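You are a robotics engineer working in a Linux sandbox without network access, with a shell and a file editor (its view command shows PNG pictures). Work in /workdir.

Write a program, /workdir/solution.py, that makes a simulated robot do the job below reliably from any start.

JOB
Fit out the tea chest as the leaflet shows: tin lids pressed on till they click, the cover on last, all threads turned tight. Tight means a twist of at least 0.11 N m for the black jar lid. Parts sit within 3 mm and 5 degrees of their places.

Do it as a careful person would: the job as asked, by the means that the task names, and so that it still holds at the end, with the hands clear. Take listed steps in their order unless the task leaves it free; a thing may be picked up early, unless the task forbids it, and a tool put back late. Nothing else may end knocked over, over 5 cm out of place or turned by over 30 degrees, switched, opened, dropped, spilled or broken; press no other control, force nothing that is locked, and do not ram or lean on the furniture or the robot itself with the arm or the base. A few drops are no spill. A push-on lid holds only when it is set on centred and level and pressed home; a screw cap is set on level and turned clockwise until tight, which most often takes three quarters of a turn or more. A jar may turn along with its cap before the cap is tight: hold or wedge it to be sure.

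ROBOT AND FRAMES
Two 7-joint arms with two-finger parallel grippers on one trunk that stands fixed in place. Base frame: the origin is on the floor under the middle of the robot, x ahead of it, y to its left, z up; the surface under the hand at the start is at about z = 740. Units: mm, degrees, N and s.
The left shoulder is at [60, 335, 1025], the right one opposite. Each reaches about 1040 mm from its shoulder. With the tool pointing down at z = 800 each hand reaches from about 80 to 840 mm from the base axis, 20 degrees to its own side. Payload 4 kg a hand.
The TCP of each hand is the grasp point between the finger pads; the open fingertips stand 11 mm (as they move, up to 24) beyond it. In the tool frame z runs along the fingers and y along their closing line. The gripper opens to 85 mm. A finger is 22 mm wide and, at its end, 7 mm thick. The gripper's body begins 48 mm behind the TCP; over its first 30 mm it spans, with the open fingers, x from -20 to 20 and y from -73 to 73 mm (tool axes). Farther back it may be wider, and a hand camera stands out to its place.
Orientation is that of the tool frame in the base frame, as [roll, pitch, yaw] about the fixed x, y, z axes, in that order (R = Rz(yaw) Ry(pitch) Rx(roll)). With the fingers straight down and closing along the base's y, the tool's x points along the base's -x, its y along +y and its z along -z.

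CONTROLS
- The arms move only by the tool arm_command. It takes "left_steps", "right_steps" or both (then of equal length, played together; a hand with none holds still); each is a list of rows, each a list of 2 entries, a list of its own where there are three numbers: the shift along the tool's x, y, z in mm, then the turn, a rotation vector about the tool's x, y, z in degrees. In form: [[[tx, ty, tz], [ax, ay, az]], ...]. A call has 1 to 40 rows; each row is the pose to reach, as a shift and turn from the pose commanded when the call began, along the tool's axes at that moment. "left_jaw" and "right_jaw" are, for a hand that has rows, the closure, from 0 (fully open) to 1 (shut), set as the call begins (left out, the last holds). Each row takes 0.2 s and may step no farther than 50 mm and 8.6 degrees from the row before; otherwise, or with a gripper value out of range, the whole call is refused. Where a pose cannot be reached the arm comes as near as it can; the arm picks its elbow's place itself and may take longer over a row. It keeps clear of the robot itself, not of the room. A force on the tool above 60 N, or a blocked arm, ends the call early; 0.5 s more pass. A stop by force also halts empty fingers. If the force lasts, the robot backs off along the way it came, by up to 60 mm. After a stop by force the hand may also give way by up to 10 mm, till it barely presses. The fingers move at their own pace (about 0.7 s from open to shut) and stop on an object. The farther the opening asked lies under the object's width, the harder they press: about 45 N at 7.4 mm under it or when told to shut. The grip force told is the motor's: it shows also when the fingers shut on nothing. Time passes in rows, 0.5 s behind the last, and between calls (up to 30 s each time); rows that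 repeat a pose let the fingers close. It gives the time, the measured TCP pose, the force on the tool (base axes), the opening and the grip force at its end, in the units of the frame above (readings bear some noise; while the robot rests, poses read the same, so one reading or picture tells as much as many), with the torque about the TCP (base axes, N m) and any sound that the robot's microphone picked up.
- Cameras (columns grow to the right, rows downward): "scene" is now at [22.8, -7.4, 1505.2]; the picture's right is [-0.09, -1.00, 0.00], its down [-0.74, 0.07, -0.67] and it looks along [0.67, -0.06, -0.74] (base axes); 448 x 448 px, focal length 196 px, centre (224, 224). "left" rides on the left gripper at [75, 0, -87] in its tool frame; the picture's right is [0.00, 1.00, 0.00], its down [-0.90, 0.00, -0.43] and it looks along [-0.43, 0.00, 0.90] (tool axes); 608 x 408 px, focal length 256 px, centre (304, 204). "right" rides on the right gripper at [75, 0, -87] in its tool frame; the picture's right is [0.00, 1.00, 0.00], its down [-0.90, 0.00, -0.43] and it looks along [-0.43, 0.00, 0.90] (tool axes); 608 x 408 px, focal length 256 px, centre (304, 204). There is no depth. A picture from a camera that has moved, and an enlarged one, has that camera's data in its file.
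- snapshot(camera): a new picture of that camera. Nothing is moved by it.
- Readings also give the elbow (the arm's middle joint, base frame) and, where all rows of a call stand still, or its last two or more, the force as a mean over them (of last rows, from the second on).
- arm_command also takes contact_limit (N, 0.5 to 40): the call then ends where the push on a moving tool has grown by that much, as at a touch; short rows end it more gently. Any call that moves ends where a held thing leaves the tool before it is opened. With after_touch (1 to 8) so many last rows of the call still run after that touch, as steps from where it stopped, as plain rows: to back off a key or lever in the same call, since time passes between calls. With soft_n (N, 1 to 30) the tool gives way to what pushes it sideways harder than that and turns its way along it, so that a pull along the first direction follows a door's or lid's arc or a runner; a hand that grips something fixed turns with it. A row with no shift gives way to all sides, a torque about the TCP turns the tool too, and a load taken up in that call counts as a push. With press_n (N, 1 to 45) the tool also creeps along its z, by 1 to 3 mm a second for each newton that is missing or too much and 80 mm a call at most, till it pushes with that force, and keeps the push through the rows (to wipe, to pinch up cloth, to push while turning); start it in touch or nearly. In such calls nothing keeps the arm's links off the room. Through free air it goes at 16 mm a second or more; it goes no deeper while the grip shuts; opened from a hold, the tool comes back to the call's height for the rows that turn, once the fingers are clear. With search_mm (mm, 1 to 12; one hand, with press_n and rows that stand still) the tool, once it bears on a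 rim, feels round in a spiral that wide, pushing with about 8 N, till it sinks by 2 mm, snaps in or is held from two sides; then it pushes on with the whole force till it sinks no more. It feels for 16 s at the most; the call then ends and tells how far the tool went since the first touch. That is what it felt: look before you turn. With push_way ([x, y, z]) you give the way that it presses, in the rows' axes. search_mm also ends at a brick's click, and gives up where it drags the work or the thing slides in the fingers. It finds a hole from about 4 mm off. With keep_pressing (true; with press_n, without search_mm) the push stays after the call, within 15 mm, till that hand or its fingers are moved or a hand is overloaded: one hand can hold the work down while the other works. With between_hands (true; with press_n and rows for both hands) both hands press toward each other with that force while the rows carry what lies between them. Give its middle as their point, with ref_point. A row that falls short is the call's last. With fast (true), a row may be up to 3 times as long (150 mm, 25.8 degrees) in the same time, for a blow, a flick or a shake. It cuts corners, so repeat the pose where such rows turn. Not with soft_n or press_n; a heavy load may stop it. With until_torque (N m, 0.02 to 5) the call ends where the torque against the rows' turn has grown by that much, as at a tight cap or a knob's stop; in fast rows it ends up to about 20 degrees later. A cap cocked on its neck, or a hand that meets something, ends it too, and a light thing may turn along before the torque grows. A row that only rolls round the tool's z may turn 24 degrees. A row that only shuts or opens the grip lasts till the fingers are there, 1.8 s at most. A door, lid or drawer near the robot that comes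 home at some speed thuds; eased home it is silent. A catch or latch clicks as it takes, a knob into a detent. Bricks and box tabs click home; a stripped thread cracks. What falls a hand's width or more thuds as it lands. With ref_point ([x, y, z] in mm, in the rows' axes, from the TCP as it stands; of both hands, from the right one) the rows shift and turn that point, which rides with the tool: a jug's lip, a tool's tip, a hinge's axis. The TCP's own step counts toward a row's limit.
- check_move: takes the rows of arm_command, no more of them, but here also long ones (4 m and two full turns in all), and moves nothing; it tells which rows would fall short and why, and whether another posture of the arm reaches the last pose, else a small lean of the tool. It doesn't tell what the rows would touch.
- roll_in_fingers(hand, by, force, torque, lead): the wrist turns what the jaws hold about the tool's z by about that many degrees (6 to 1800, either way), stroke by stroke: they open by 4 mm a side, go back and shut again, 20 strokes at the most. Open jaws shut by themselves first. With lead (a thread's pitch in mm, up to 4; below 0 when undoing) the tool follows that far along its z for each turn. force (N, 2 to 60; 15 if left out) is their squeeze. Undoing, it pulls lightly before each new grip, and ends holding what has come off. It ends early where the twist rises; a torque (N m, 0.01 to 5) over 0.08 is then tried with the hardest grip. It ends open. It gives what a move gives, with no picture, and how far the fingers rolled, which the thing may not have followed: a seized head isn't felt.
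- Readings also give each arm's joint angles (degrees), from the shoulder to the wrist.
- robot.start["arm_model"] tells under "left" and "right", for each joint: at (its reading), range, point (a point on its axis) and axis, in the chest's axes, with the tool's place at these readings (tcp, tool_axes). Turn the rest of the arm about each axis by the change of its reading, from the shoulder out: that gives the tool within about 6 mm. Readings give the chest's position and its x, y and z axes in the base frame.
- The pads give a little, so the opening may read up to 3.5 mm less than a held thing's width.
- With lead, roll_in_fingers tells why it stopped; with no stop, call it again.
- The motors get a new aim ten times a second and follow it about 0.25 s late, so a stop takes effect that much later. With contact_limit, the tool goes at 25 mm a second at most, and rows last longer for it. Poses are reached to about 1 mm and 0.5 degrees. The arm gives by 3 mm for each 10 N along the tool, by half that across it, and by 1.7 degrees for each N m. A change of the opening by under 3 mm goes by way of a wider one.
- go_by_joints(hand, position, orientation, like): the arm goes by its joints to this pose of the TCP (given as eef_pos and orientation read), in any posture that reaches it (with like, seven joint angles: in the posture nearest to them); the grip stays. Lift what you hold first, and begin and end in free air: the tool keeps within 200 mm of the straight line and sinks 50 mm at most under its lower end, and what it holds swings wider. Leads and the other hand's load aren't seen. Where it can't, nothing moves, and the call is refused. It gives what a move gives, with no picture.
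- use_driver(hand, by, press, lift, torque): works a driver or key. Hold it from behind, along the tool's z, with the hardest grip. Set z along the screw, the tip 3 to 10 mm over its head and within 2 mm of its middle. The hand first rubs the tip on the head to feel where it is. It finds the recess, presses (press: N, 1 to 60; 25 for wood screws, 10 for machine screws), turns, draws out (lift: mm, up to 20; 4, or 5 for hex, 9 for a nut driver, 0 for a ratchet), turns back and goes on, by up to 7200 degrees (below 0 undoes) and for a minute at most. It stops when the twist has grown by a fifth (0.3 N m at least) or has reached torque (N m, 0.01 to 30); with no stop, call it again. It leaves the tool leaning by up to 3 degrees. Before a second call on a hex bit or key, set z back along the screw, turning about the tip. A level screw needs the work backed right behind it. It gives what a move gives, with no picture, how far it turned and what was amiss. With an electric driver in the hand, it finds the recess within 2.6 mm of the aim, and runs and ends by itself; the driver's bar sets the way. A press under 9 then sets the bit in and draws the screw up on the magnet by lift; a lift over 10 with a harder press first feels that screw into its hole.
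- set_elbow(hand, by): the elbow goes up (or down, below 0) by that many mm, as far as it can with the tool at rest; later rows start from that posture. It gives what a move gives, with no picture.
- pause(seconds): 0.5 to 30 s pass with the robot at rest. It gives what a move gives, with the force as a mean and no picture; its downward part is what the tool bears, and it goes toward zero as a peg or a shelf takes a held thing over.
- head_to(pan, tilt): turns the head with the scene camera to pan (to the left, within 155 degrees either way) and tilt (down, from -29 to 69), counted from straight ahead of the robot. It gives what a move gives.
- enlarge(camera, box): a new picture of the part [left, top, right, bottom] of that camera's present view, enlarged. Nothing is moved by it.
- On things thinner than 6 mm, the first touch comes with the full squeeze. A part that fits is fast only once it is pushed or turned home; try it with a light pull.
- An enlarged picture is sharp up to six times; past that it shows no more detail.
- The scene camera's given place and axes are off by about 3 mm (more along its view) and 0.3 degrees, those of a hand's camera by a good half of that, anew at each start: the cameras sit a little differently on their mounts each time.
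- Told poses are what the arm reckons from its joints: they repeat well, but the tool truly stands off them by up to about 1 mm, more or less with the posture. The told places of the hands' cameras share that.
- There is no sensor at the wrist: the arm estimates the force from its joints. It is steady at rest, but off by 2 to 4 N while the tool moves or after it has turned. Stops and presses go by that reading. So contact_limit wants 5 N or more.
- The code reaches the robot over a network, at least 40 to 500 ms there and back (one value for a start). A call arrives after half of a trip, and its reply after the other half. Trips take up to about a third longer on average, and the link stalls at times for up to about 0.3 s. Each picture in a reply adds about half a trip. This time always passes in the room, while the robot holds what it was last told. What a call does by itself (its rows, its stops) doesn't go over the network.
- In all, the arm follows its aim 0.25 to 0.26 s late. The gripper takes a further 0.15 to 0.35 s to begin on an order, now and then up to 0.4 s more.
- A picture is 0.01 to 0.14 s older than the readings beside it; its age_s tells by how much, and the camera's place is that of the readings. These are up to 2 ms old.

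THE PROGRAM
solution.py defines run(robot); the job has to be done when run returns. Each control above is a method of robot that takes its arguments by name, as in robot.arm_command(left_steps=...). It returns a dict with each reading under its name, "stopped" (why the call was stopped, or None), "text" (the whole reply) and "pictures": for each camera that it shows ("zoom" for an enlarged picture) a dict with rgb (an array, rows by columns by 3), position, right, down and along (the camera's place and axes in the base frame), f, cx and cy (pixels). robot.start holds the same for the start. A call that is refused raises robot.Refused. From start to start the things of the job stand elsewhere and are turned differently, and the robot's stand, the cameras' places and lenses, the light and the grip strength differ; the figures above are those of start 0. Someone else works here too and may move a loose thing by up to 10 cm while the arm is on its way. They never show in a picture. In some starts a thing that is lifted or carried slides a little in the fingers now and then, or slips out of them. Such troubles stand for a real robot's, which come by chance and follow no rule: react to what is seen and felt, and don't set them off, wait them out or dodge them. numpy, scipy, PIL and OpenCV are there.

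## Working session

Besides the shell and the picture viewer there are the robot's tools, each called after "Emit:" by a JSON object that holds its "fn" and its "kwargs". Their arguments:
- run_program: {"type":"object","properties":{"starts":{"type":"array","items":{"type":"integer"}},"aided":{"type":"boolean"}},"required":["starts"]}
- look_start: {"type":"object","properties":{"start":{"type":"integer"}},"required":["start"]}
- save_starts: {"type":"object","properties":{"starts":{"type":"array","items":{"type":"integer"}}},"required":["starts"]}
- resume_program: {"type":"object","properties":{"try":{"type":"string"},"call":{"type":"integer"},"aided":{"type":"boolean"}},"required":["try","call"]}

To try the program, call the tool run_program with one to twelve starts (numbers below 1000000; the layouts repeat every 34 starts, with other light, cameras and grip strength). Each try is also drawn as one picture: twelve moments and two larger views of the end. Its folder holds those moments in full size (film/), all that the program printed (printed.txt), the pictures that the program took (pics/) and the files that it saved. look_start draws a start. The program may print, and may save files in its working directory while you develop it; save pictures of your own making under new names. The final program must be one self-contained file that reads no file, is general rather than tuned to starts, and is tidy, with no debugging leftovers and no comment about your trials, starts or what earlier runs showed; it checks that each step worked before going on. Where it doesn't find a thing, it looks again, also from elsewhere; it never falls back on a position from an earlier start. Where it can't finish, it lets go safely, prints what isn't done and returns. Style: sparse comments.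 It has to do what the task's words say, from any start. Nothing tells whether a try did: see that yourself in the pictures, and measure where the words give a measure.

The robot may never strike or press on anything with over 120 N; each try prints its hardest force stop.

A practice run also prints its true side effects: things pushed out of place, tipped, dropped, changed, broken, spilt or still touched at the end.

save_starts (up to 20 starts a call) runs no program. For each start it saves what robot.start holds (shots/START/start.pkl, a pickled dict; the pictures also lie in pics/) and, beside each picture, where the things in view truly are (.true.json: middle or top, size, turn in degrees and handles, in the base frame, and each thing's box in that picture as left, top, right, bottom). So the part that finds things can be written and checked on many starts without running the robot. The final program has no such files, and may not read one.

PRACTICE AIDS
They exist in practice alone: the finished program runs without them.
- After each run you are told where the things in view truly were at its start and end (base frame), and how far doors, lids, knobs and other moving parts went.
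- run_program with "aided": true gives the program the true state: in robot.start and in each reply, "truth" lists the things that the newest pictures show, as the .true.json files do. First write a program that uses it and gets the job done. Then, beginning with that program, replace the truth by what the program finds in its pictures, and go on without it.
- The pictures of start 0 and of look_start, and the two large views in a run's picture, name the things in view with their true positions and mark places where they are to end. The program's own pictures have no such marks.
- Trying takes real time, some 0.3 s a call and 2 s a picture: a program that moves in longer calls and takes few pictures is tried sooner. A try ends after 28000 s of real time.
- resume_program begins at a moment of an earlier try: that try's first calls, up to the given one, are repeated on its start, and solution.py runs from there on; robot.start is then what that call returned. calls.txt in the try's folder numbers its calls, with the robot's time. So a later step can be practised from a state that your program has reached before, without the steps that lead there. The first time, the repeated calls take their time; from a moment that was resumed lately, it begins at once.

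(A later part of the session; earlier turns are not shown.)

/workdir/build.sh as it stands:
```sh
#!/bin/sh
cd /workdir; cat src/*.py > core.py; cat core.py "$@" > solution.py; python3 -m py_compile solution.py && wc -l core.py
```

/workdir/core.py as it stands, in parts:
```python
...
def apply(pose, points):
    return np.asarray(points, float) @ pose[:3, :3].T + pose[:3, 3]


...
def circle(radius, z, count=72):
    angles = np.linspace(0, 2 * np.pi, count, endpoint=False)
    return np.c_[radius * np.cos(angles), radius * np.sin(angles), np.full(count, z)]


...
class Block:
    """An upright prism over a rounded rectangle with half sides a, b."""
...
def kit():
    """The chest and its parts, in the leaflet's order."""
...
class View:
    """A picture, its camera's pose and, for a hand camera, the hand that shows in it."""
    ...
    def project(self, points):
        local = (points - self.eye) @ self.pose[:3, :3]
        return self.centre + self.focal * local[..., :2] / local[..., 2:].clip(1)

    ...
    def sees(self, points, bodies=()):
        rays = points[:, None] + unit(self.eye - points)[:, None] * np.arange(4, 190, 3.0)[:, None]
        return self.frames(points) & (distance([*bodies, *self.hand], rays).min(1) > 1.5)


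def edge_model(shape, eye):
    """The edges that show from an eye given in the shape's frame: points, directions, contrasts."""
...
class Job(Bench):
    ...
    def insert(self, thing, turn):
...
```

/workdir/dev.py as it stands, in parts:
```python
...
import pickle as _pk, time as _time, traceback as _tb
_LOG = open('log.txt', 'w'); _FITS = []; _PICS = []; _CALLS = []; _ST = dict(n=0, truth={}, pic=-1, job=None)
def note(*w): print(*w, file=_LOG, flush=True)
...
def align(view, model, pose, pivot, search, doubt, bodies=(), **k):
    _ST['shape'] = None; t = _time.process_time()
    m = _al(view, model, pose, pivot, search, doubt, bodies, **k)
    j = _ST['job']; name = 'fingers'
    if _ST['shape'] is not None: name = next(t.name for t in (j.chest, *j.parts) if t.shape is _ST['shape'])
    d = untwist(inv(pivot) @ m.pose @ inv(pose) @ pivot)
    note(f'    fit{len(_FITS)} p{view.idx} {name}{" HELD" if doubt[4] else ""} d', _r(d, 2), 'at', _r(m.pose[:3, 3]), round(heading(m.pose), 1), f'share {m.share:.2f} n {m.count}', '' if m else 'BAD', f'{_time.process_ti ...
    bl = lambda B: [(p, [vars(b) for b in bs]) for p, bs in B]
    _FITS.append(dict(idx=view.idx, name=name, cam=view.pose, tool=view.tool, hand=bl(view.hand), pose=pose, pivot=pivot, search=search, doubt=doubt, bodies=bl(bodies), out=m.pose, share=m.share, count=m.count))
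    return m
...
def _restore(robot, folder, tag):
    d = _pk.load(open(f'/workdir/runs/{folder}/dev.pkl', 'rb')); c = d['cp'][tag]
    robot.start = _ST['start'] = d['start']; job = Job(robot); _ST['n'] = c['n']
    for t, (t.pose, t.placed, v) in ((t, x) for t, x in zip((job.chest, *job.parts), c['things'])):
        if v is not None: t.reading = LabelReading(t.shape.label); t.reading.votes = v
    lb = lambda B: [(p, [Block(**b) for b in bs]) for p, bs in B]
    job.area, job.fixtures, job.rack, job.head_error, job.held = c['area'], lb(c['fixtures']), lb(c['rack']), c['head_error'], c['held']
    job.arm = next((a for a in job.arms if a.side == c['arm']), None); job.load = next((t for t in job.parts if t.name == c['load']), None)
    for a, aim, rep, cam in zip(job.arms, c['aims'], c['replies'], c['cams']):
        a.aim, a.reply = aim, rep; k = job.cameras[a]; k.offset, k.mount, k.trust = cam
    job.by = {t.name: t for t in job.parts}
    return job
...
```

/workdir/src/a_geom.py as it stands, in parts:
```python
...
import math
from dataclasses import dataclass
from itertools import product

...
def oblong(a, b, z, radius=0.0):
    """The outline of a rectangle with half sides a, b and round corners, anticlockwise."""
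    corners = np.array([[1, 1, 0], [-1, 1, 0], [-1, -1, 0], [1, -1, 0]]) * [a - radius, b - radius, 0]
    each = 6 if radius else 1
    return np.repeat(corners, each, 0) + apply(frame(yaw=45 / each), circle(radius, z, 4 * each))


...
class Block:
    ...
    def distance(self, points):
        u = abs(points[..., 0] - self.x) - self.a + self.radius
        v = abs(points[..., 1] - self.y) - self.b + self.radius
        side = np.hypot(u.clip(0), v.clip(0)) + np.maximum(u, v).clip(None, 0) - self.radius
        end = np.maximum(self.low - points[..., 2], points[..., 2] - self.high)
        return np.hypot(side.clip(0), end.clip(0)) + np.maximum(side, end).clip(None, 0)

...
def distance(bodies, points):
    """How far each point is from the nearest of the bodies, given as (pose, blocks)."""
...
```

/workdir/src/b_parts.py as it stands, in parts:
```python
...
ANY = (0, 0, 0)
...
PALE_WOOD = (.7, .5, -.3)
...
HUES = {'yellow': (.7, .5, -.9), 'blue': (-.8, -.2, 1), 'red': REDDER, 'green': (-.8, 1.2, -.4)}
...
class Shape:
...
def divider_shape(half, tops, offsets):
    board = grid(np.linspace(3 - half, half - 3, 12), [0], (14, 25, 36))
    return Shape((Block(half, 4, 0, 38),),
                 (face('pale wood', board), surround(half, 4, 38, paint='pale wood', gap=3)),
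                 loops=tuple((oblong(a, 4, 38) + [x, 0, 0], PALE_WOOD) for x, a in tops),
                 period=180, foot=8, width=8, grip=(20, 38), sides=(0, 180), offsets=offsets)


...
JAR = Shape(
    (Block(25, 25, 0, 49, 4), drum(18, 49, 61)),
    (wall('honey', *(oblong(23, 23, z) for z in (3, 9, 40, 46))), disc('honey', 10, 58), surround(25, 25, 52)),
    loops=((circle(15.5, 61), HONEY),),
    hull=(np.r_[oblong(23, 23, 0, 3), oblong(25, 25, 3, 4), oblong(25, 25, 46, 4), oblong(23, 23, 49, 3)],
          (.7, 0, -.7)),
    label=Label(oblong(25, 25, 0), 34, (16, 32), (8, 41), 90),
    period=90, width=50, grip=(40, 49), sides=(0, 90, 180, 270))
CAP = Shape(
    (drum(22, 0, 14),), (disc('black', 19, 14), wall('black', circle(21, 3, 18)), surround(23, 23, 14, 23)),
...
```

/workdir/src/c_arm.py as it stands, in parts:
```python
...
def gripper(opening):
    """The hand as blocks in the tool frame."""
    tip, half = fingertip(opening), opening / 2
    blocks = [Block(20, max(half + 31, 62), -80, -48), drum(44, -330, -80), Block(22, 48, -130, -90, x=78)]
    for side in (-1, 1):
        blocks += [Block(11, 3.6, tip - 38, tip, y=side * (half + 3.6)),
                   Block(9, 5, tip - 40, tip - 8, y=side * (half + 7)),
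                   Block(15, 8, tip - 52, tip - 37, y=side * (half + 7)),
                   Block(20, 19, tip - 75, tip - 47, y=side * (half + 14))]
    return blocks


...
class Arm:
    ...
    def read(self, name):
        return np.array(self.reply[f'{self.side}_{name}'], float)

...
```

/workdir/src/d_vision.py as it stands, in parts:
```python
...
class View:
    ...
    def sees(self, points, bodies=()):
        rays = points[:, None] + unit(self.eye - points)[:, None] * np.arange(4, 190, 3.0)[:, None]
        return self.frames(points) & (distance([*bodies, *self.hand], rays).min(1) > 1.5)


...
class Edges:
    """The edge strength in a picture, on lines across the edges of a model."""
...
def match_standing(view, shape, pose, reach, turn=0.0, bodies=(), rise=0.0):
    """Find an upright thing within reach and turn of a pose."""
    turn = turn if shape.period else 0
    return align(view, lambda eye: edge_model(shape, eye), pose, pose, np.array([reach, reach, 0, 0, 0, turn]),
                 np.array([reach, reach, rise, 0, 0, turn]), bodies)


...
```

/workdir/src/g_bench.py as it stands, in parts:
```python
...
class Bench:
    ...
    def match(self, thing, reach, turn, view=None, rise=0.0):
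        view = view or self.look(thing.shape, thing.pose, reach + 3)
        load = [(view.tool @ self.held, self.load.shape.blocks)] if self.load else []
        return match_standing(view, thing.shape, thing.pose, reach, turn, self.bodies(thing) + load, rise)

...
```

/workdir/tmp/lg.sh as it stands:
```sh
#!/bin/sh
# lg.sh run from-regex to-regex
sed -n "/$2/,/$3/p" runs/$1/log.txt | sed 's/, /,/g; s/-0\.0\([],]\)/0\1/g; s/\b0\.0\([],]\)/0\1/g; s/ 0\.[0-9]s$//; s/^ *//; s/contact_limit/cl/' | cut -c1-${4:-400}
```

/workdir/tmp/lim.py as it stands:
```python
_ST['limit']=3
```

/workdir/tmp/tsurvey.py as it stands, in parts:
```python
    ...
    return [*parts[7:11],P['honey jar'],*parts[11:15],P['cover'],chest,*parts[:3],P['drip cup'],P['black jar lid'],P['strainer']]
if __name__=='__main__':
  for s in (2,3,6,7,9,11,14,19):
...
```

```bash
cd /workdir && grep -v '^  ' runs/010_start4/log.txt | head -40 | tr '\n' ';'; echo; tmp/lg.sh 010_start4 'PLAN right short' 'Traceback' 160
cat > tmp/show.py <<'E'
"""show.py run fitno... : draws the fits (start red, result green)"""
import sys,pickle,glob,json; sys.path.insert(0,'/workdir')
from core import *
def load(run):
    d=pickle.load(open(f'/workdir/runs/{run}/dev.pkl','rb'))
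    files=sorted((f for f in glob.glob(f'/workdir/runs/{run}/pics/*.png') if not f.split('/')[-1].startswith('000_')),key=lambda f:int(f.split('/')[-1].split('_')[0]))
    d['files']=files[-len(d['pics']):]; return d
lb=lambda B:[(p,[Block(**b) for b in bs]) for p,bs in B]
def picture(d,i): return dict(d['pics'][i],rgb=cv2.imread(d['files'][i])[...,::-1])
def view(d,f):
    v=View(picture(d,f['idx']),f['cam']); v.tool=f['tool']; v.hand=lb(f['hand']); return v
_c,_p=kit(); SH={t.name:t.shape for t in (_c,*_p)}
def draw(v,shape,poses,bodies,text=''):
    im=np.ascontiguousarray((255*(v.rgb/max(120,np.percentile(v.rgb,99.5))).clip(0,1)**.75).astype(np.uint8))
    for pose,col in poses:
        P=apply(pose,edge_model(shape,apply(inv(pose),v.eye))[0])
        for p in v.project(P[v.sees(P,bodies)]): cv2.circle(im,tuple(int(x) for x in np.rint(p*8)),8,col,-1,cv2.LINE_AA,3)
    cv2.putText(im,text,(4,16),0,.55,(255,255,0),1); return im
def sheet(ims,cols=3,scale=1):
    ims=[cv2.resize(i,(608,408)) for i in ims]; cols=min(cols,len(ims))
    while len(ims)%cols: ims.append(ims[0]*0)
    im=np.vstack([np.hstack(ims[i:i+cols]) for i in range(0,len(ims),cols)])
    cv2.imwrite('/workdir/tmp/m.png',cv2.resize(im,None,fx=scale,fy=scale,interpolation=cv2.INTER_AREA)[...,::-1])
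if __name__=='__main__':
    ims=[]
    for a in sys.argv[1:]:
        if 'start' in a: d=load(a); continue
        f=d['fits'][int(a)]; ims.append(draw(view(d,f),SH[f['name']],[(f['pose'],(255,0,0)),(f['out'],(0,255,0))],lb(f['bodies']),f"{a} {f['name']} {f['share']:.2f}"))
    sheet(ims,3,1 if len(ims)<3 else .8)
E
```

```text
CHECKPOINT long divider call 2;FOUND tea chest [570.  81.] 92 0.84;FOUND long divider [576. 290.] 69 0.95;FOUND left short divider [536. 303.] 68 0.98;FOUND right short divider [497. 318.] 69 0.93;FOUND honey jar [ 463. -182.] 67 0.89;FOUND drip cup [605. 466.] 0 0.9;FOUND yellow tin [ 586. -150.] 0 0.86;FOUND red tin [707. -84.] 0 0.85;FOUND green tin [ 514. -275.] 0 0.87;FOUND yellow lid [ 543. -490.] 0 0.88;FOUND blue lid [ 670. -242.] 0 0.88;FOUND red lid [ 691. -165.] 0 0.85;FOUND green lid [ 644. -400.] 0 0.9;FOUND cover [898. 187.] 157 0.83;FOUND black jar lid [748.  -6.] 0 0.87;FOUND strainer [697. 328.] 0 0.85;FOUND blue tin [ 780. -250.] 0 0.62;LABEL tea chest -88 1;PLAN long divider 6.4 left 0;LOWERED 0.0 [ 0.  -0.2  0.  -0.   0.  -0. ];RESULT long divider [  -0.5    0.3    0.     0.     0.  -179.8];CHECKPOINT left short divider call 31;PLAN left short divider 7.2 left 0;LOWERED 0.3 [ 0.5  0.2  0.3  0.  -0.1 -0. ];RESULT left short divider [-3.000e-01 -1.000e-01  0.000e+00  0.000e+00 -0.000e+00 -1.799e+02];CHECKPOINT right short divider call 51;PLAN right short divider 4.8 left 0;SLID [-9.   0.  -0.8 -0.  -1.4  0. ];LOWERED 31.7 [ 1.3 -0.3 31.7 -0.1 -0.  -0.1];SLID [-2.7  0.1 -0.1 -0.  -0.4 -0.2];LOWERED 17.7 [-0.2  0.7 17.7  0.3  0.2  0.1];SLID [-8.2  0.  -0.9 -0.  -1.2 -0. ];LOWERED 19.2 [-0.4  0.2 19.2 -0.2 -0.   0.2];SLID [-5.8  0.  -0.4 -0.  -0.7 -0.1];LOWERED 20.5 [-1.1 -0.4 20.5  0.1  0.1  0.1];SLID [-4.1  0.  -0.1 -0.  -0.4 -0.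 ];LOWERED 21.1 [ 1.6 -1.2 21.1  0.1  0.1 -0. ];LOWERED 22.0 [-1.3  0.8 22.  -0.  -0.1 -0. ];TROUBLE the right short divider does not go in;
PLAN right short divider 4.8 left 0
#52 t108.1 l  15 {'jaw': 0.74} [506.8,341.3,865.1] F [0.7,0,1.4] w 21.6 0.0 q [22,102,-15,48,-52]
fit19 p24 left short divider d [0.09,0.76,0,0,0,-0.13] at [498.8,321.7,748.0] 68.4 share 0.99 n 90 
#54 t110.5 l  4  [506.0,341.2,835.4] F [0.1,0.7,0.4] w 21.6 0.1 q [21,104,-17,44,-51]
#55 t113.6 l  11 {'cl': 8} [506.3,341.2,792.1] F [-1.1,2.5,-0.1] w 21.6 0.0 q [19,106,-19,37,-49]
fit20 p25 left short divider d [-0.03,-0.39,0.11,0,0,0.04] at [499.1,321.6,748.1] 68.5 share 0.93 n 57 
#57 t116.1 l  1 {'jaw': 1.0} [506.2,341.3,792.3] F [-0.1,2.0,-0.1] w 8.0 41.9 q [19,106,-19,37,-49]
fit21 p26 left short divider d [-0.11,0.54,0.05,0,0,0.06] at [498.6,321.7,748.2] 68.5 share 0.96 n 25 
#59 t119.5 l  8  [506.0,341.6,872.2] F [-2.5,1.3,-1.0] w 8.0 41.1 q [22,102,-15,49,-53]
fit22 p27 left short divider HELD d [-9.02,0.01,-0.8,0,-1.39,0.05] at [501.6,329.8,827.8] 68.6 share 0.76 n 29 
SLID [-9.   0.  -0.8 -0.  -1.4  0. ]
#61 t124.2 l  15  [585.4,52.8,872.5] F [-2.1,1.2,-0.1] w 8.0 41.7 q [4,69,-3,63,-27]
fit23 p28 left short divider HELD d [-0.18,0.02,0.35,0,0.12,-0.07] at [574.5,52.6,828.4] 1.6 share 0.76 n 29 
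fit24 p29 tea chest d [-0.11,0.75,0.07,0,0,0] at [573.4,83.3,740.0] -88.3 share 0.84 n 188 
#64 t127.7 l  6  [585.6,52.9,836.4] F [-1.3,0.9,0.2] w 8.0 41.4 q [4,71,-3,58,-27]
#65 t130.2 l  18 {'cl': 8} [587.1,52.4,826.7] F [-2.4,0.6,-1.7] w 8.0 41.8 q [4,72,-3,57,-27] TOUCH
LOWERED 31.7 [ 1.3 -0.3 31.7 -0.1 -0.  -0.1]
#66 t131.9 l  4  [585.7,52.7,841.6] F [-0.4,-2.1,-0.3] w 8.0 42.0 q [4,71,-3,59,-27]
fit25 p30 left short divider HELD d [-2.69,0.06,-0.07,0,-0.37,-0.2] at [576.9,52.3,796.5] 1.5 share 0.69 n 35 
SLID [-2.7  0.1 -0.1 -0.  -0.4 -0.2]
fit26 p31 tea chest d [0.04,-0.46,0.36,0,0,0.04] at [573.0,83.2,740.4] -88.3 share 0.87 n 181 
#69 t135.4 l  6  [581.2,52.9,837.4] F [-0.8,-0.3,1.7] w 8.0 41.9 q [4,73,-2,57,-28]
#70 t139.2 l  19 {'cl': 8} [582.5,53.0,813.1] F [1.0,-0.5,0.2] w 8.0 42.0 q [4,73,-3,55,-28] TOUCH
LOWERED 17.7 [-0.2  0.7 17.7  0.3  0.2  0.1]
#71 t141.2 l  5  [581.2,53.0,841.0] F [0.5,0.1,-3.7] w 8.0 42.2 q [4,72,-2,58,-28]
fit27 p32 left short divider HELD d [-8.21,0.02,-0.86,0,-1.2,-0.04] at [580.2,53.1,795.7] 1.9 share 0.70 n 37 
SLID [-8.2  0.  -0.9 -0.  -1.2 -0. ]
fit28 p33 tea chest d [-0.06,0.13,-0.29,0,0,-0.05] at [573.1,83.3,740.1] -88.3 share 0.84 n 183 
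#74 t145.3 l  9  [573.5,53.1,836.7] F [0.5,0,-1.9] w 8.0 41.7 q [4,76,-2,54,-28]
#75 t148.8 l  19 {'cl': 8} [573.7,52.7,815.0] F [-0.2,-0.9,0] w 8.0 42.3 q [4,77,-2,51,-28] TOUCH
LOWERED 19.2 [-0.4  0.2 19.2 -0.2 -0.   0.2]
#76 t150.7 l  5  [573.5,53.1,842.5] F [-0.7,-0.4,-2.4] w 8.0 41.3 q [4,76,-2,55,-28]
fit29 p34 left short divider HELD d [-5.81,0.02,-0.44,0,-0.72,-0.08] at [578.6,53.1,796.3] 1.8 share 0.60 n 43 
SLID [-5.8  0.  -0.4 -0.  -0.7 -0.1]
fit30 p35 tea chest d [0.08,-0.74,0.01,0,0,-0.03] at [572.4,83.2,740.1] -88.4 share 0.99 n 187 
#79 t154.3 l  6  [565.8,51.7,838.6] F [-0.9,-0.6,-0.4] w 8.0 41.6 q [5,78,-2,53,-29]
#80 t157.5 l  18 {'cl': 8} [566.3,51.5,816.7] F [0.5,1.0,2.2] w 8.0 41.8 q [5,79,-2,50,-29] TOUCH
LOWERED 20.5 [-1.1 -0.4 20.5  0.1  0.1  0.1]
#81 t159.5 l  5  [566.3,51.2,842.8] F [1.7,1.1,-1.2] w 8.0 41.4 q [5,78,-2,53,-30]
fit31 p36 left short divider HELD d [-4.08,0,-0.14,0,-0.42,-0.02] at [575.7,51.3,796.8] 1.8 share 0.58 n 45 
SLID [-4.1  0.  -0.1 -0.  -0.4 -0. ]
fit32 p37 tea chest d [0.08,0.28,0.19,0,0,0.05] at [572.6,83.1,740.3] -88.3 share 1.00 n 160 
#84 t162.9 l  6  [564.1,50.6,838.1] F [2.1,1.3,1.1] w 8.0 41.3 q [5,79,-1,52,-30]
#85 t166.3 l  19 {'cl': 8} [565.2,50.6,817.6] F [-1.3,-1.5,1.4] w 8.0 41.8 q [5,80,-2,50,-30] TOUCH
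LOWERED 21.1 [ 1.6 -1.2 21.1  0.1  0.1 -0. ]
#86 t168.2 l  5  [564.4,50.6,842.2] F [-1.4,-2.4,-1.5] w 8.0 41.7 q [5,79,-1,52,-30]
fit33 p38 left short divider HELD d [-0.06,0.02,-0.13,0,-0.18,0.03] at [574.7,51.0,795.9] 1.8 share 0.58 n 45 
fit34 p39 tea chest d [-0.07,0.17,-0.01,0,0,-0.01] at [572.8,83.2,740.3] -88.3 share 1.00 n 161 
#89 t171.2 l  3  [562.1,53.6,838.1] F [-0.6,-0.6,-1.1] w 8.0 41.9 q [5,80,-1,51,-30]
#90 t174.3 l  19 {'cl': 8} [562.2,52.6,818.4] F [-1.0,0.9,1.7] w 8.0 41.6 q [5,81,-2,49,-30] TOUCH
LOWERED 22.0 [-1.3  0.8 22.  -0.  -0.1 -0. ]
#91 t176.3 l  5  [562.3,52.6,842.9] F [-0.8,-1.4,-0.1] w 8.0 41.7 q [5,80,-1,52,-30]
fit35 p40 left short divider HELD d [-2.21,0.02,-0.02,0,-0.21,0] at [574.4,53.1,796.8] 1.8 share 0.53 n 47 BAD
fit36 p41 tea chest d [-0.04,-0.21,0.08,0,0,0] at [572.6,83.2,740.4] -88.3 share 0.99 n 166 
TROUBLE the right short divider does not go in
#94 t179.7 l  5  [561.2,53.1,873.4] F [-2.4,-0.9,-1.3] w 8.0 41.5 q [5,78,-1,56,-30]
#95 t183.7 l  15  [494.7,312.4,873.2] F [-2.1,-0.3,0] w 8.0 41.7 q [24,105,-11,46,-61]
fit37 p42 left short divider HELD d [1.34,0.01,-0.13,0,-0.08,-0.05] at [498.3,320.5,827.4] 68.4 share 0.56 n 43 
SLID [ 1.3  0.  -0.1 -0.  -0.1 -0. ]
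#97 t185.5 l  1  [495.0,313.8,858.0] F [-1.5,-0.5,-1.1] w 8.0 41.9 q [24,106,-11,43,-61]
#98 t190.2 l  21 {'cl': 7} [495.5,314.3,798.7] F [0.4,0,0.9] w 8.0 41.5 q [21,109,-15,34,-58] TOUCH
TROUBLE the right short divider met something over the table
Traceback (most recent call last):
```

```bash
cd /workdir && python3 tmp/show.py 010_start4 22 14 6 007_start4 36 42 46 56 68 59
```

```text
(no output)
```

View /workdir/tmp/m.png

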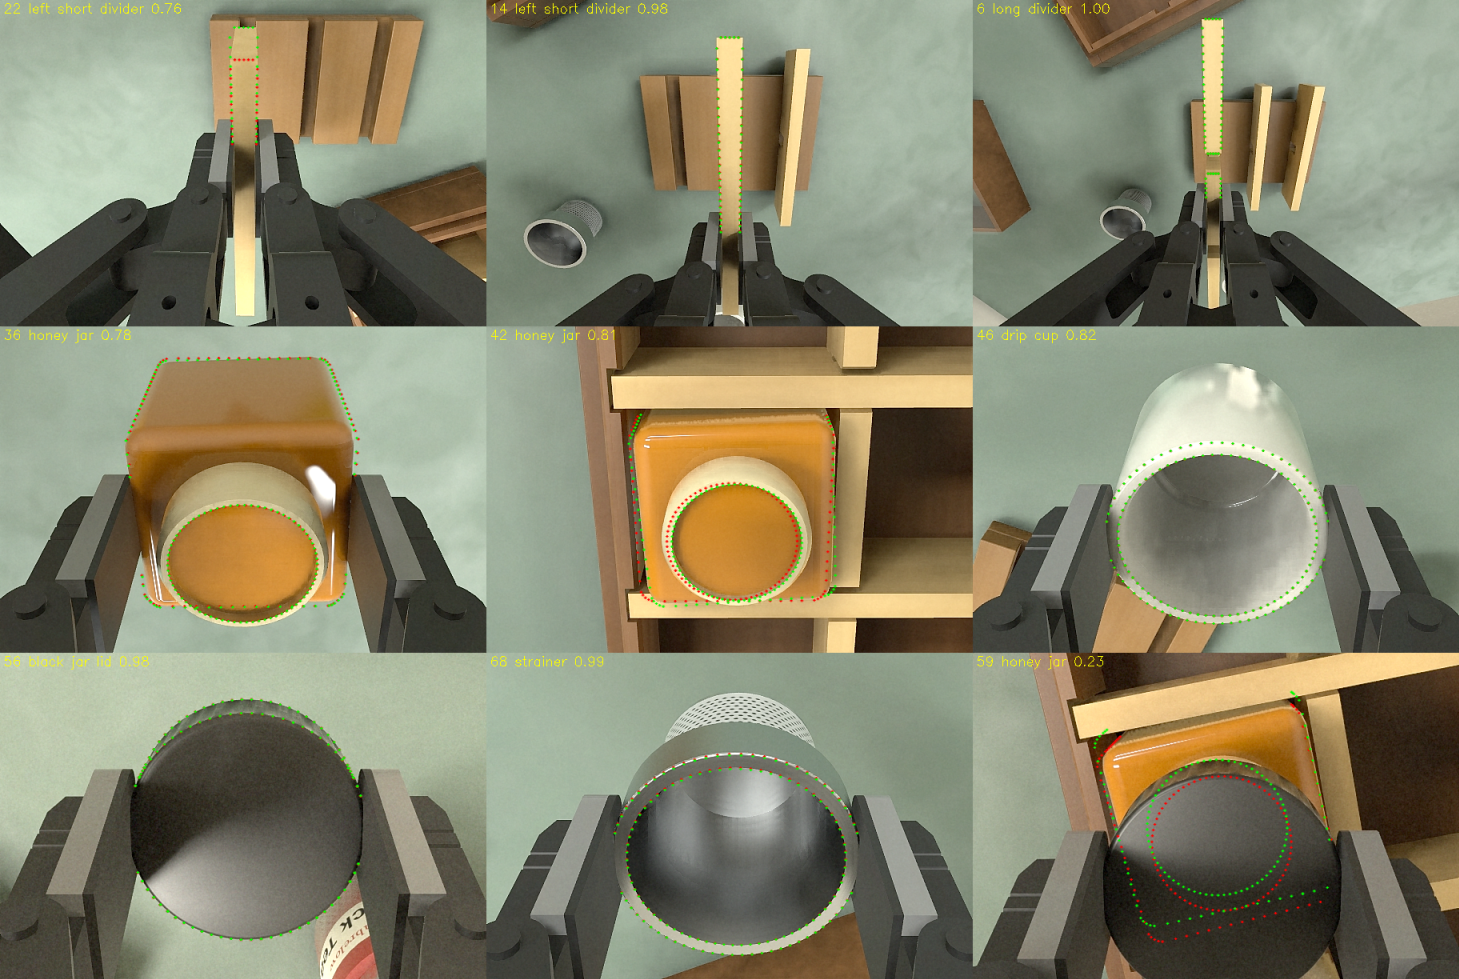

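```bash
cd /workdir && python3 - <<'E'
p='src/c_arm.py'; s=open(p).read()
s=s.replace("Block(15, 8, tip - 52, tip - 37, y=side * (half + 7))","Block(15, 7.5, tip - 52, tip - 37, y=side * (half + 7.5))")
s=s.replace("Block(20, 19, tip - 75, tip - 47, y=side * (half + 14))","Block(20, 19, tip - 75, tip - 47, y=side * max(half + 14, 24))")
open(p,'w').write(s)
p='src/d_vision.py'; s=open(p).read()
s=s.replace("(distance([*bodies, *self.hand], rays).min(1) > 1.5)","(distance(bodies, rays).min(1) > 1.5) & (distance(self.hand, rays).min(1) > 0.2)")
open(p,'w').write(s)
E
./build.sh; cat > tmp/hull.py <<'E'
import sys; sys.path.insert(0,'/workdir/tmp')
from show import *
from scipy.optimize import minimize
from dataclasses import replace
def tune(runs,name,make,x0,contrast,table_only=True):
    data=[]
    for run in runs:
        d=load(run)
        for f in d['fits']:
            if name in f['name'] and f['share']>.55 and (abs(f['out'][2,3]-740)<2.5 or not table_only):
                v=view(d,f); sh=SH[f['name']]
                pose=match_standing(v,replace(sh,hull=()),f['out'],2,0,lb(f['bodies']),0.3).pose if sh.loops else f['out']
                data.append((v,pose,lb(f['bodies']),contrast or HUES[f['name'].split()[0]]))
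    def score(x):
        t=[]
        for v,pose,B,c in data:
            P=edge_model(Shape((),(),hull=(make(*x),c)),apply(inv(pose),v.eye))
            e=Edges(v,apply(pose,P[0]),P[1]@pose[:3,:3].T,P[2],.3); s=e.strength[:,e.count]; t.append((s/(s+.2)).mean())
        return -np.mean(t)
    r=minimize(score,x0,method='Nelder-Mead',options=dict(initial_simplex=np.r_[[x0],x0+.8*np.eye(len(x0))],maxfev=150,xatol=.05,fatol=1e-3))
    print(name,len(data),round(score(x0),3),'->',r.x.round(2),round(r.fun,3))
def jar(a,h,r):
    return np.concatenate([oblong(a-r+r*math.cos(t),a-r+r*math.cos(t),z,r*math.cos(t)+.01) for t in np.radians([0,25,50,75]) for z in (r-r*math.sin(t),h-r+r*math.sin(t))])
if __name__=='__main__':
    R=['007_start4']
    tune(R,'honey jar',jar,np.array([25,49,4.5]),(.7,0,-.7))
    tune(R,'drip cup',lambda a,z,b:np.r_[circle(a,z),circle(b,49.5)],np.array([22,1,24.8]),ANY)
    tune(R,'strainer',lambda a,z:np.r_[circle(a,z),circle(20,33)],np.array([17,1]),ANY)
E
python3 tmp/hull.py
```

```text
1324 core.py
honey jar 3 -0.363 -> [24.61 49.06  4.49] -0.42
drip cup 3 -0.411 -> [25.14 10.14 24.91] -0.538
strainer 3 -0.217 -> [19.7   4.87] -0.331
```

```bash
cd /workdir && python3 - <<'E'
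p='src/b_parts.py'; s=open(p).read()
s=s.replace("""    hull=(np.r_[oblong(23, 23, 0, 3), oblong(25, 25, 3, 4), oblong(25, 25, 46, 4), oblong(23, 23, 49, 3)],
          (.7, 0, -.7)),""","""    hull=(np.concatenate([oblong(20.1 + r, 20.1 + r, z, r) for r, rise in ((4.5, 4.5), (4.1, 2.6), (2.9, 1))
                          for z in (rise, 49 - rise)]), (.7, 0, -.7)),""")
s=s.replace("""for x, a in tops),
""","""for x, a in tops),
                 hull=(np.r_[oblong(half, 4, 0), oblong(half, 4, 38)], PALE_WOOD),
""")
s=s.replace("CAP = Shape(","JAR_MOUTH = replace(JAR, hull=(), period=0)\nCAP = Shape(")
open(p,'w').write(s)
p='src/a_geom.py'; s=open(p).read()
s=s.replace("import dataclass\n","import dataclass, replace\n")
open(p,'w').write(s)
p='src/g_bench.py'; s=open(p).read()
s=s.replace("""        return match_standing(view, thing.shape, thing.pose,""","""        shape = JAR_MOUTH if thing.shape is JAR and thing.placed else thing.shape
        return match_standing(view, shape, thing.pose,""")
open(p,'w').write(s)
p='dev.py'; s=open(p).read()
s=s.replace("name = next(t.name for t in (j.chest, *j.parts) if t.shape is _ST['shape'])","name = next((t.name for t in (j.chest, *j.parts) if t.shape is _ST['shape']), 'mouth')")
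s=s.replace("_LOG = open(","np.set_printoptions(suppress=True)\n_LOG = open(")
open(p,'w').write(s)
p='tmp/show.py'; s=open(p).read()
s=s.replace("for t in (_c,*_p)}","for t in (_c,*_p)}; SH['mouth']=JAR_MOUTH")
open(p,'w').write(s)
E
./build.sh dev.py tmp/lim.py
```

```text
1327 core.py
```

Emit:
{"fn": "run_program", "kwargs": {"starts": [4], "aided": true}}

```text
start 4: the program ran to its end; ended at 527 s after 253 calls; force stops 0; side effects: tin blue is still touched; picture: runs/011_start4/film.png
truly, at the start (base frame, mm): tea chest middle [572.0, 83.0, 764.0], turned -88.0 degrees; long divider middle [577.0, 291.0, 767.0], turned -111.0 degrees; short divider middle [538.0, 306.0, 767.0], turned -111.0 degrees; short divider middle [499.0, 321.0, 767.0], turned -111.0 degrees; green tea tin middle [514.0, -273.0, 770.0], turned 50.0 degrees; red tea tin middle [710.0, -83.0, 770.0], turned 165.0 degrees; blue tea tin middle [785.0, -250.0, 770.0], turned -112.0 degrees; yellow tea tin middle [588.0, -149.0, 770.0], turned 116.0 degrees; honey jar middle [464.0, -179.0, 770.0], turned 143.0 degrees; drip cup middle [610.0, 468.0, 765.0], turned 92.0 degrees; strainer basket middle [700.0, 329.0, 762.0], turned -63.0 degrees; chest cover middle [904.0, 188.0, 774.0], turned -23.0 degrees; green tin lid middle [645.0, -400.0, 747.0], turned 43.0 degrees; red tin lid middle [693.0, -165.0, 747.0], turned 0.0 degrees; blue tin lid middle [673.0, -241.0, 747.0], turned 154.0 degrees; yellow tin lid middle [544.0, -488.0, 747.0], turned -176.0 degrees
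truly, at the end (base frame, mm): tea chest middle [572.0, 83.0, 764.0], turned -88.0 degrees; long divider middle [572.0, 83.0, 769.0], turned -88.0 degrees; short divider middle [571.0, 115.0, 769.0], turned 1.0 degrees; short divider middle [573.0, 52.0, 769.0], turned -178.0 degrees; green tea tin middle [514.0, -273.0, 770.0], turned 50.0 degrees; red tea tin middle [710.0, -83.0, 770.0], turned 165.0 degrees; blue tea tin middle [778.0, -248.0, 776.0], turned -110.0 degrees; yellow tea tin middle [538.0, 145.0, 780.0], turned -87.0 degrees; honey jar middle [541.0, 82.0, 780.0], turned -91.0 degrees; drip cup middle [541.0, 18.0, 775.0], turned 85.0 degrees; strainer basket middle [539.0, 18.0, 790.0], turned -109.0 degrees; chest cover middle [904.0, 188.0, 774.0], turned -23.0 degrees; green tin lid middle [645.0, -400.0, 747.0], turned 43.0 degrees; red tin lid middle [693.0, -165.0, 747.0], turned 0.0 degrees; blue tin lid middle [673.0, -241.0, 747.0], turned 154.0 degrees; yellow tin lid middle [544.0, -488.0, 747.0], turned -176.0 degrees
~~~~~~~~~~~~^^^^^^^^^^^^
  File "solution.py", line 1206, in set_down
    raise Trouble(f'the {thing.name} met something over the table')
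<run_path>.Trouble: the blue tin met something over the table
```

```bash
cd /workdir && grep -v '^  \|FOUND\|CHECKP' runs/011_start4/log.txt | head -60 | tr -s ' ' | tr '\n' ';'; echo; tmp/lg.sh 011_start4 'CHECKPOINT screw' 'CHECKPOINT str' 300;  tmp/lg.sh 011_start4 'PLAN blue tin' 'LOWERED' 160
```

```text
LABEL tea chest -88 1;PLAN long divider 6.3 left 0;LOWERED 0.4 [-0.2 0. 0.4 0.1 -0.1 -0. ];RESULT long divider [ 0. 0.1 0. 0. 0. -180. ];PLAN left short divider 7.2 left 0;LOWERED 0.2 [ 0.2 -0. 0.2 0.1 0.1 -0.1];RESULT left short divider [ -0.1 0. 0. -0. 0. 180. ];PLAN right short divider 4.8 left 0;LOWERED -0.0 [-0.4 -0.1 -0. 0. 0. 0.3];RESULT right short divider [ 0.4 -0. 0. -0. -0. 0.5];LABEL honey jar 143 1;PLAN honey jar 5.0 left 0;LOWERED -0.2 [-0.8 0.3 -0.2 -0.1 0.1 -0.3];RESULT honey jar [-0.5 0.5 -0. 0. -0. -0.3];PLAN drip cup 5.8 left 0;TROUBLE the drip cup was not found;PLAN drip cup 5.2 left 0;LOWERED 0.3 [ 0.2 -0.5 0.3 -0.2 0. 0.1];RESULT drip cup [ 0.6 0.1 0. -0. -0. 90.1];PLAN black jar lid 25.8 right 15;LOWERED -0.2 [-0.4 0.7 4.5 0. -0.1 -0. ];RESULT black jar lid [ -1.4 -1.6 4.7 -0. -0. 135. ];RESULT black jar lid [ 2.2 0.4 4.7 -0. -0. 135. ];PLAN strainer 6.6 left 0;LOWERED 0.3 [-0.8 -3.2 0.3 0.3 -0. -0. ];RESULT strainer [ -2.9 -1.7 0. 0. -0. -45. ];LABEL yellow tin 115 6;PLAN yellow tin 7.7 right 0;LOWERED 0.4 [-1.5 -0.9 0.4 0. 0.1 -0.2];RESULT yellow tin [-1.5 -0.8 -0. 0. -0. -0.2];LABEL blue tin -110 6;PLAN blue tin 17.3 right 10;LOWERED 37.6 [-0.7 1.4 37.6 -0.1 0.5 0.5];SLID [-0.1 -0. -0.3 0. -3. 0. ];LOWERED 37.4 [ 0.7 -0.4 37.4 -0. -0.7 -0.1];SLID [-0.1 0. -0.2 0. -3. -0. ];LOWERED 35.0 [-0.4 3.3 35. 0.3 0.6 -0.1];SLID [-2.1 0.1 1.6 -0. -1.7 -0. ];LOWERED 36.5 [-1.4 -0.1 36.5 -0.1 0.1 0.2];SLID [-1.6 0.1 0.3 -0. -1.1 -0. ];LOWERED 37.4 [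 0.7 -0.7 37.4 0.4 0.2 -0.2];LOWERED 36.0 [-0.8 1. 36. -0. -0.3 -0.3];TROUBLE the blue tin does not go in;TROUBLE the blue tin met something over the table;Traceback (most recent call last):;<run_path>.Trouble: the blue tin does not go in;;During handling of the above exception, another exception occurred:;;Traceback (most recent call last):;<run_path>.Trouble: the blue tin met something over the table;;
CHECKPOINT screw call 154
#155 t336.4 r roll_in_fingers 0 {'by': 900,'torque': 0.16,'lead': 3} [539.5,83.3,825.2] F [-1.0,1.0,-0.8] w 64.8 0.1 q [8,59,-8,65,-67] fingers rolled: 347.0 strokes: 4 stopped: the twist at the wrist rose to the torque asked for
#156 t338.3 r  5  [540.1,83.2,855.5] F [-0.7,0.8,-3.3] w 64.8 0.1 q [9,57,-8,69,-68]
#157 t340.4 r  6 {'jaw': 0.0} [539.7,83.1,890.1] F [-0.7,-0.3,-4.2] w 84.8 0.1 q [9,54,-8,74,-68]
fit57 p69 tea chest d [0.11,0.6,0.32,0,0,-0.25] at [572.1,83.4,739.6] -88.4 share 1.00 n 195 
fit58 p70 black jar lid d [-1.17,-3.42,0,0,0,0] at [542.4,81.0,803.3] 46.3 share 0.72 n 154 
RESULT black jar lid [  2.2   0.4   4.7  -0.   -0.  135. ]
CHECKPOINT strainer call 159
PLAN blue tin 17.3 right 10
#206 t449.4 r  24 {'jaw': 0.25} [783.7,-248.5,863.0] F [-0.4,0.8,-1.8] w 64.4 0.2 q [6,39,-4,69,-10]
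fit78 p90 blue tin d [-0.22,0.39,0,0,0,0] at [784.7,-250.0,740.0] -110.5 share 1.00 n 72 
#208 t451.9 r  4  [783.5,-248.8,833.1] F [-0.7,0.1,-0.6] w 64.4 0.0 q [6,42,-4,66,-10]
#209 t454.6 r  9 {'cl': 8} [783.9,-248.9,800.1] F [-0.3,-2.7,-1.5] w 64.4 0.1 q [6,44,-4,62,-10]
fit79 p91 blue tin d [-0.23,0.38,0.26,0,0,0] at [785.1,-249.9,740.3] -110.5 share 0.96 n 72 
#211 t456.4 r  1  [784.1,-248.8,800.6] F [-0.4,-2.6,-1.9] w 64.4 0.2 q [6,44,-4,62,-10]
#212 t457.9 r  1 {'jaw': 0.53} [784.0,-248.7,800.7] F [-0.3,-1.8,-1.2] w 50.0 34.9 q [6,44,-4,62,-10]
fit80 p92 blue tin d [-1.28,-0.14,0.12,0,0,0] at [785.4,-248.7,740.4] -110.5 share 0.92 n 72 
#214 t461.1 r  8  [784.9,-248.8,888.5] F [0.5,-0.4,-2.8] w 50.0 35.3 q [6,36,-4,73,-10]
fit81 p93 blue tin HELD d [0.47,0,-0.5,0,-0.85,0] at [785.0,-248.3,827.6] -110.5 share 0.90 n 72 
#216 t465.7 r  14  [603.7,21.5,887.6] F [0.5,-0.5,-2.6] w 50.0 34.5 q [2,65,0,58,-16]
fit82 p94 blue tin HELD d [0.65,0.02,-0.67,-0.01,-1.03,0] at [603.5,21.6,826.6] -88.1 share 0.97 n 72 
fit83 p95 tea chest d [-0.68,-3.06,0.12,0,0,-0.24] at [568.6,83.7,739.3] -88.6 share 0.78 n 147 
#219 t469.9 r  10  [600.9,22.4,851.5] F [0.7,-0.5,-1.3] w 50.0 34.5 q [2,68,1,53,-17]
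#220 t472.2 r  18 {'cl': 8} [601.3,22.2,847.3] F [-0.3,1.5,-0.5] w 50.0 34.6 q [2,69,0,52,-17] TOUCH
LOWERED 37.6 [-0.7  1.4 37.6 -0.1  0.5  0.5]
```

```bash
cd /workdir && tmp/lg.sh 011_start4 'PLAN drip' 'TROUBLE' 160 | grep fit | head -3;  tmp/lg.sh 011_start4 'PLAN strainer' 'RESULT' 160 | grep fit | tail -5; python3 tmp/show.py 011_start4 83 65 64 58 $(grep BAD runs/011_start4/log.txt | head -2 | sed 's/ *fit\([0-9]*\).*/\1/')
```

```text
fit36 p41 drip cup d [2.6,-1.78,0,0,0,0] at [610.4,467.8,740.0] -0.0 share 0.99 n 144 
fit37 p42 drip cup d [4.29,2.24,0.01,0,0,0] at [614.6,470.0,740.0] -0.0 share 0.03 n 144 BAD
fit38 p50 drip cup d [3.12,-1.36,0,0,0,0] at [658.1,553.1,740.0] -0.0 share 0.98 n 144 
fit63 p75 strainer HELD d [-0.41,-0.01,0.31,0.01,-0.27,0] at [540.8,-20.5,829.9] -43.3 share 0.98 n 144 
fit64 p76 tea chest d [0.29,0.38,-0.03,0,0,-0.15] at [572.5,83.1,739.6] -88.5 share 1.00 n 122 
fit65 p77 drip cup d [0.01,0.17,0,0,0,0] at [543.2,19.9,749.6] 1.6 share 0.99 n 144 
fit66 p78 tea chest d [-0.09,0.06,0.33,0,0,-0.01] at [572.6,83.2,739.9] -88.5 share 1.00 n 136 
fit67 p79 strainer d [-0.06,-0.02,0,0,0,0] at [540.4,18.2,767.9] -43.4 share 0.97 n 144 
```

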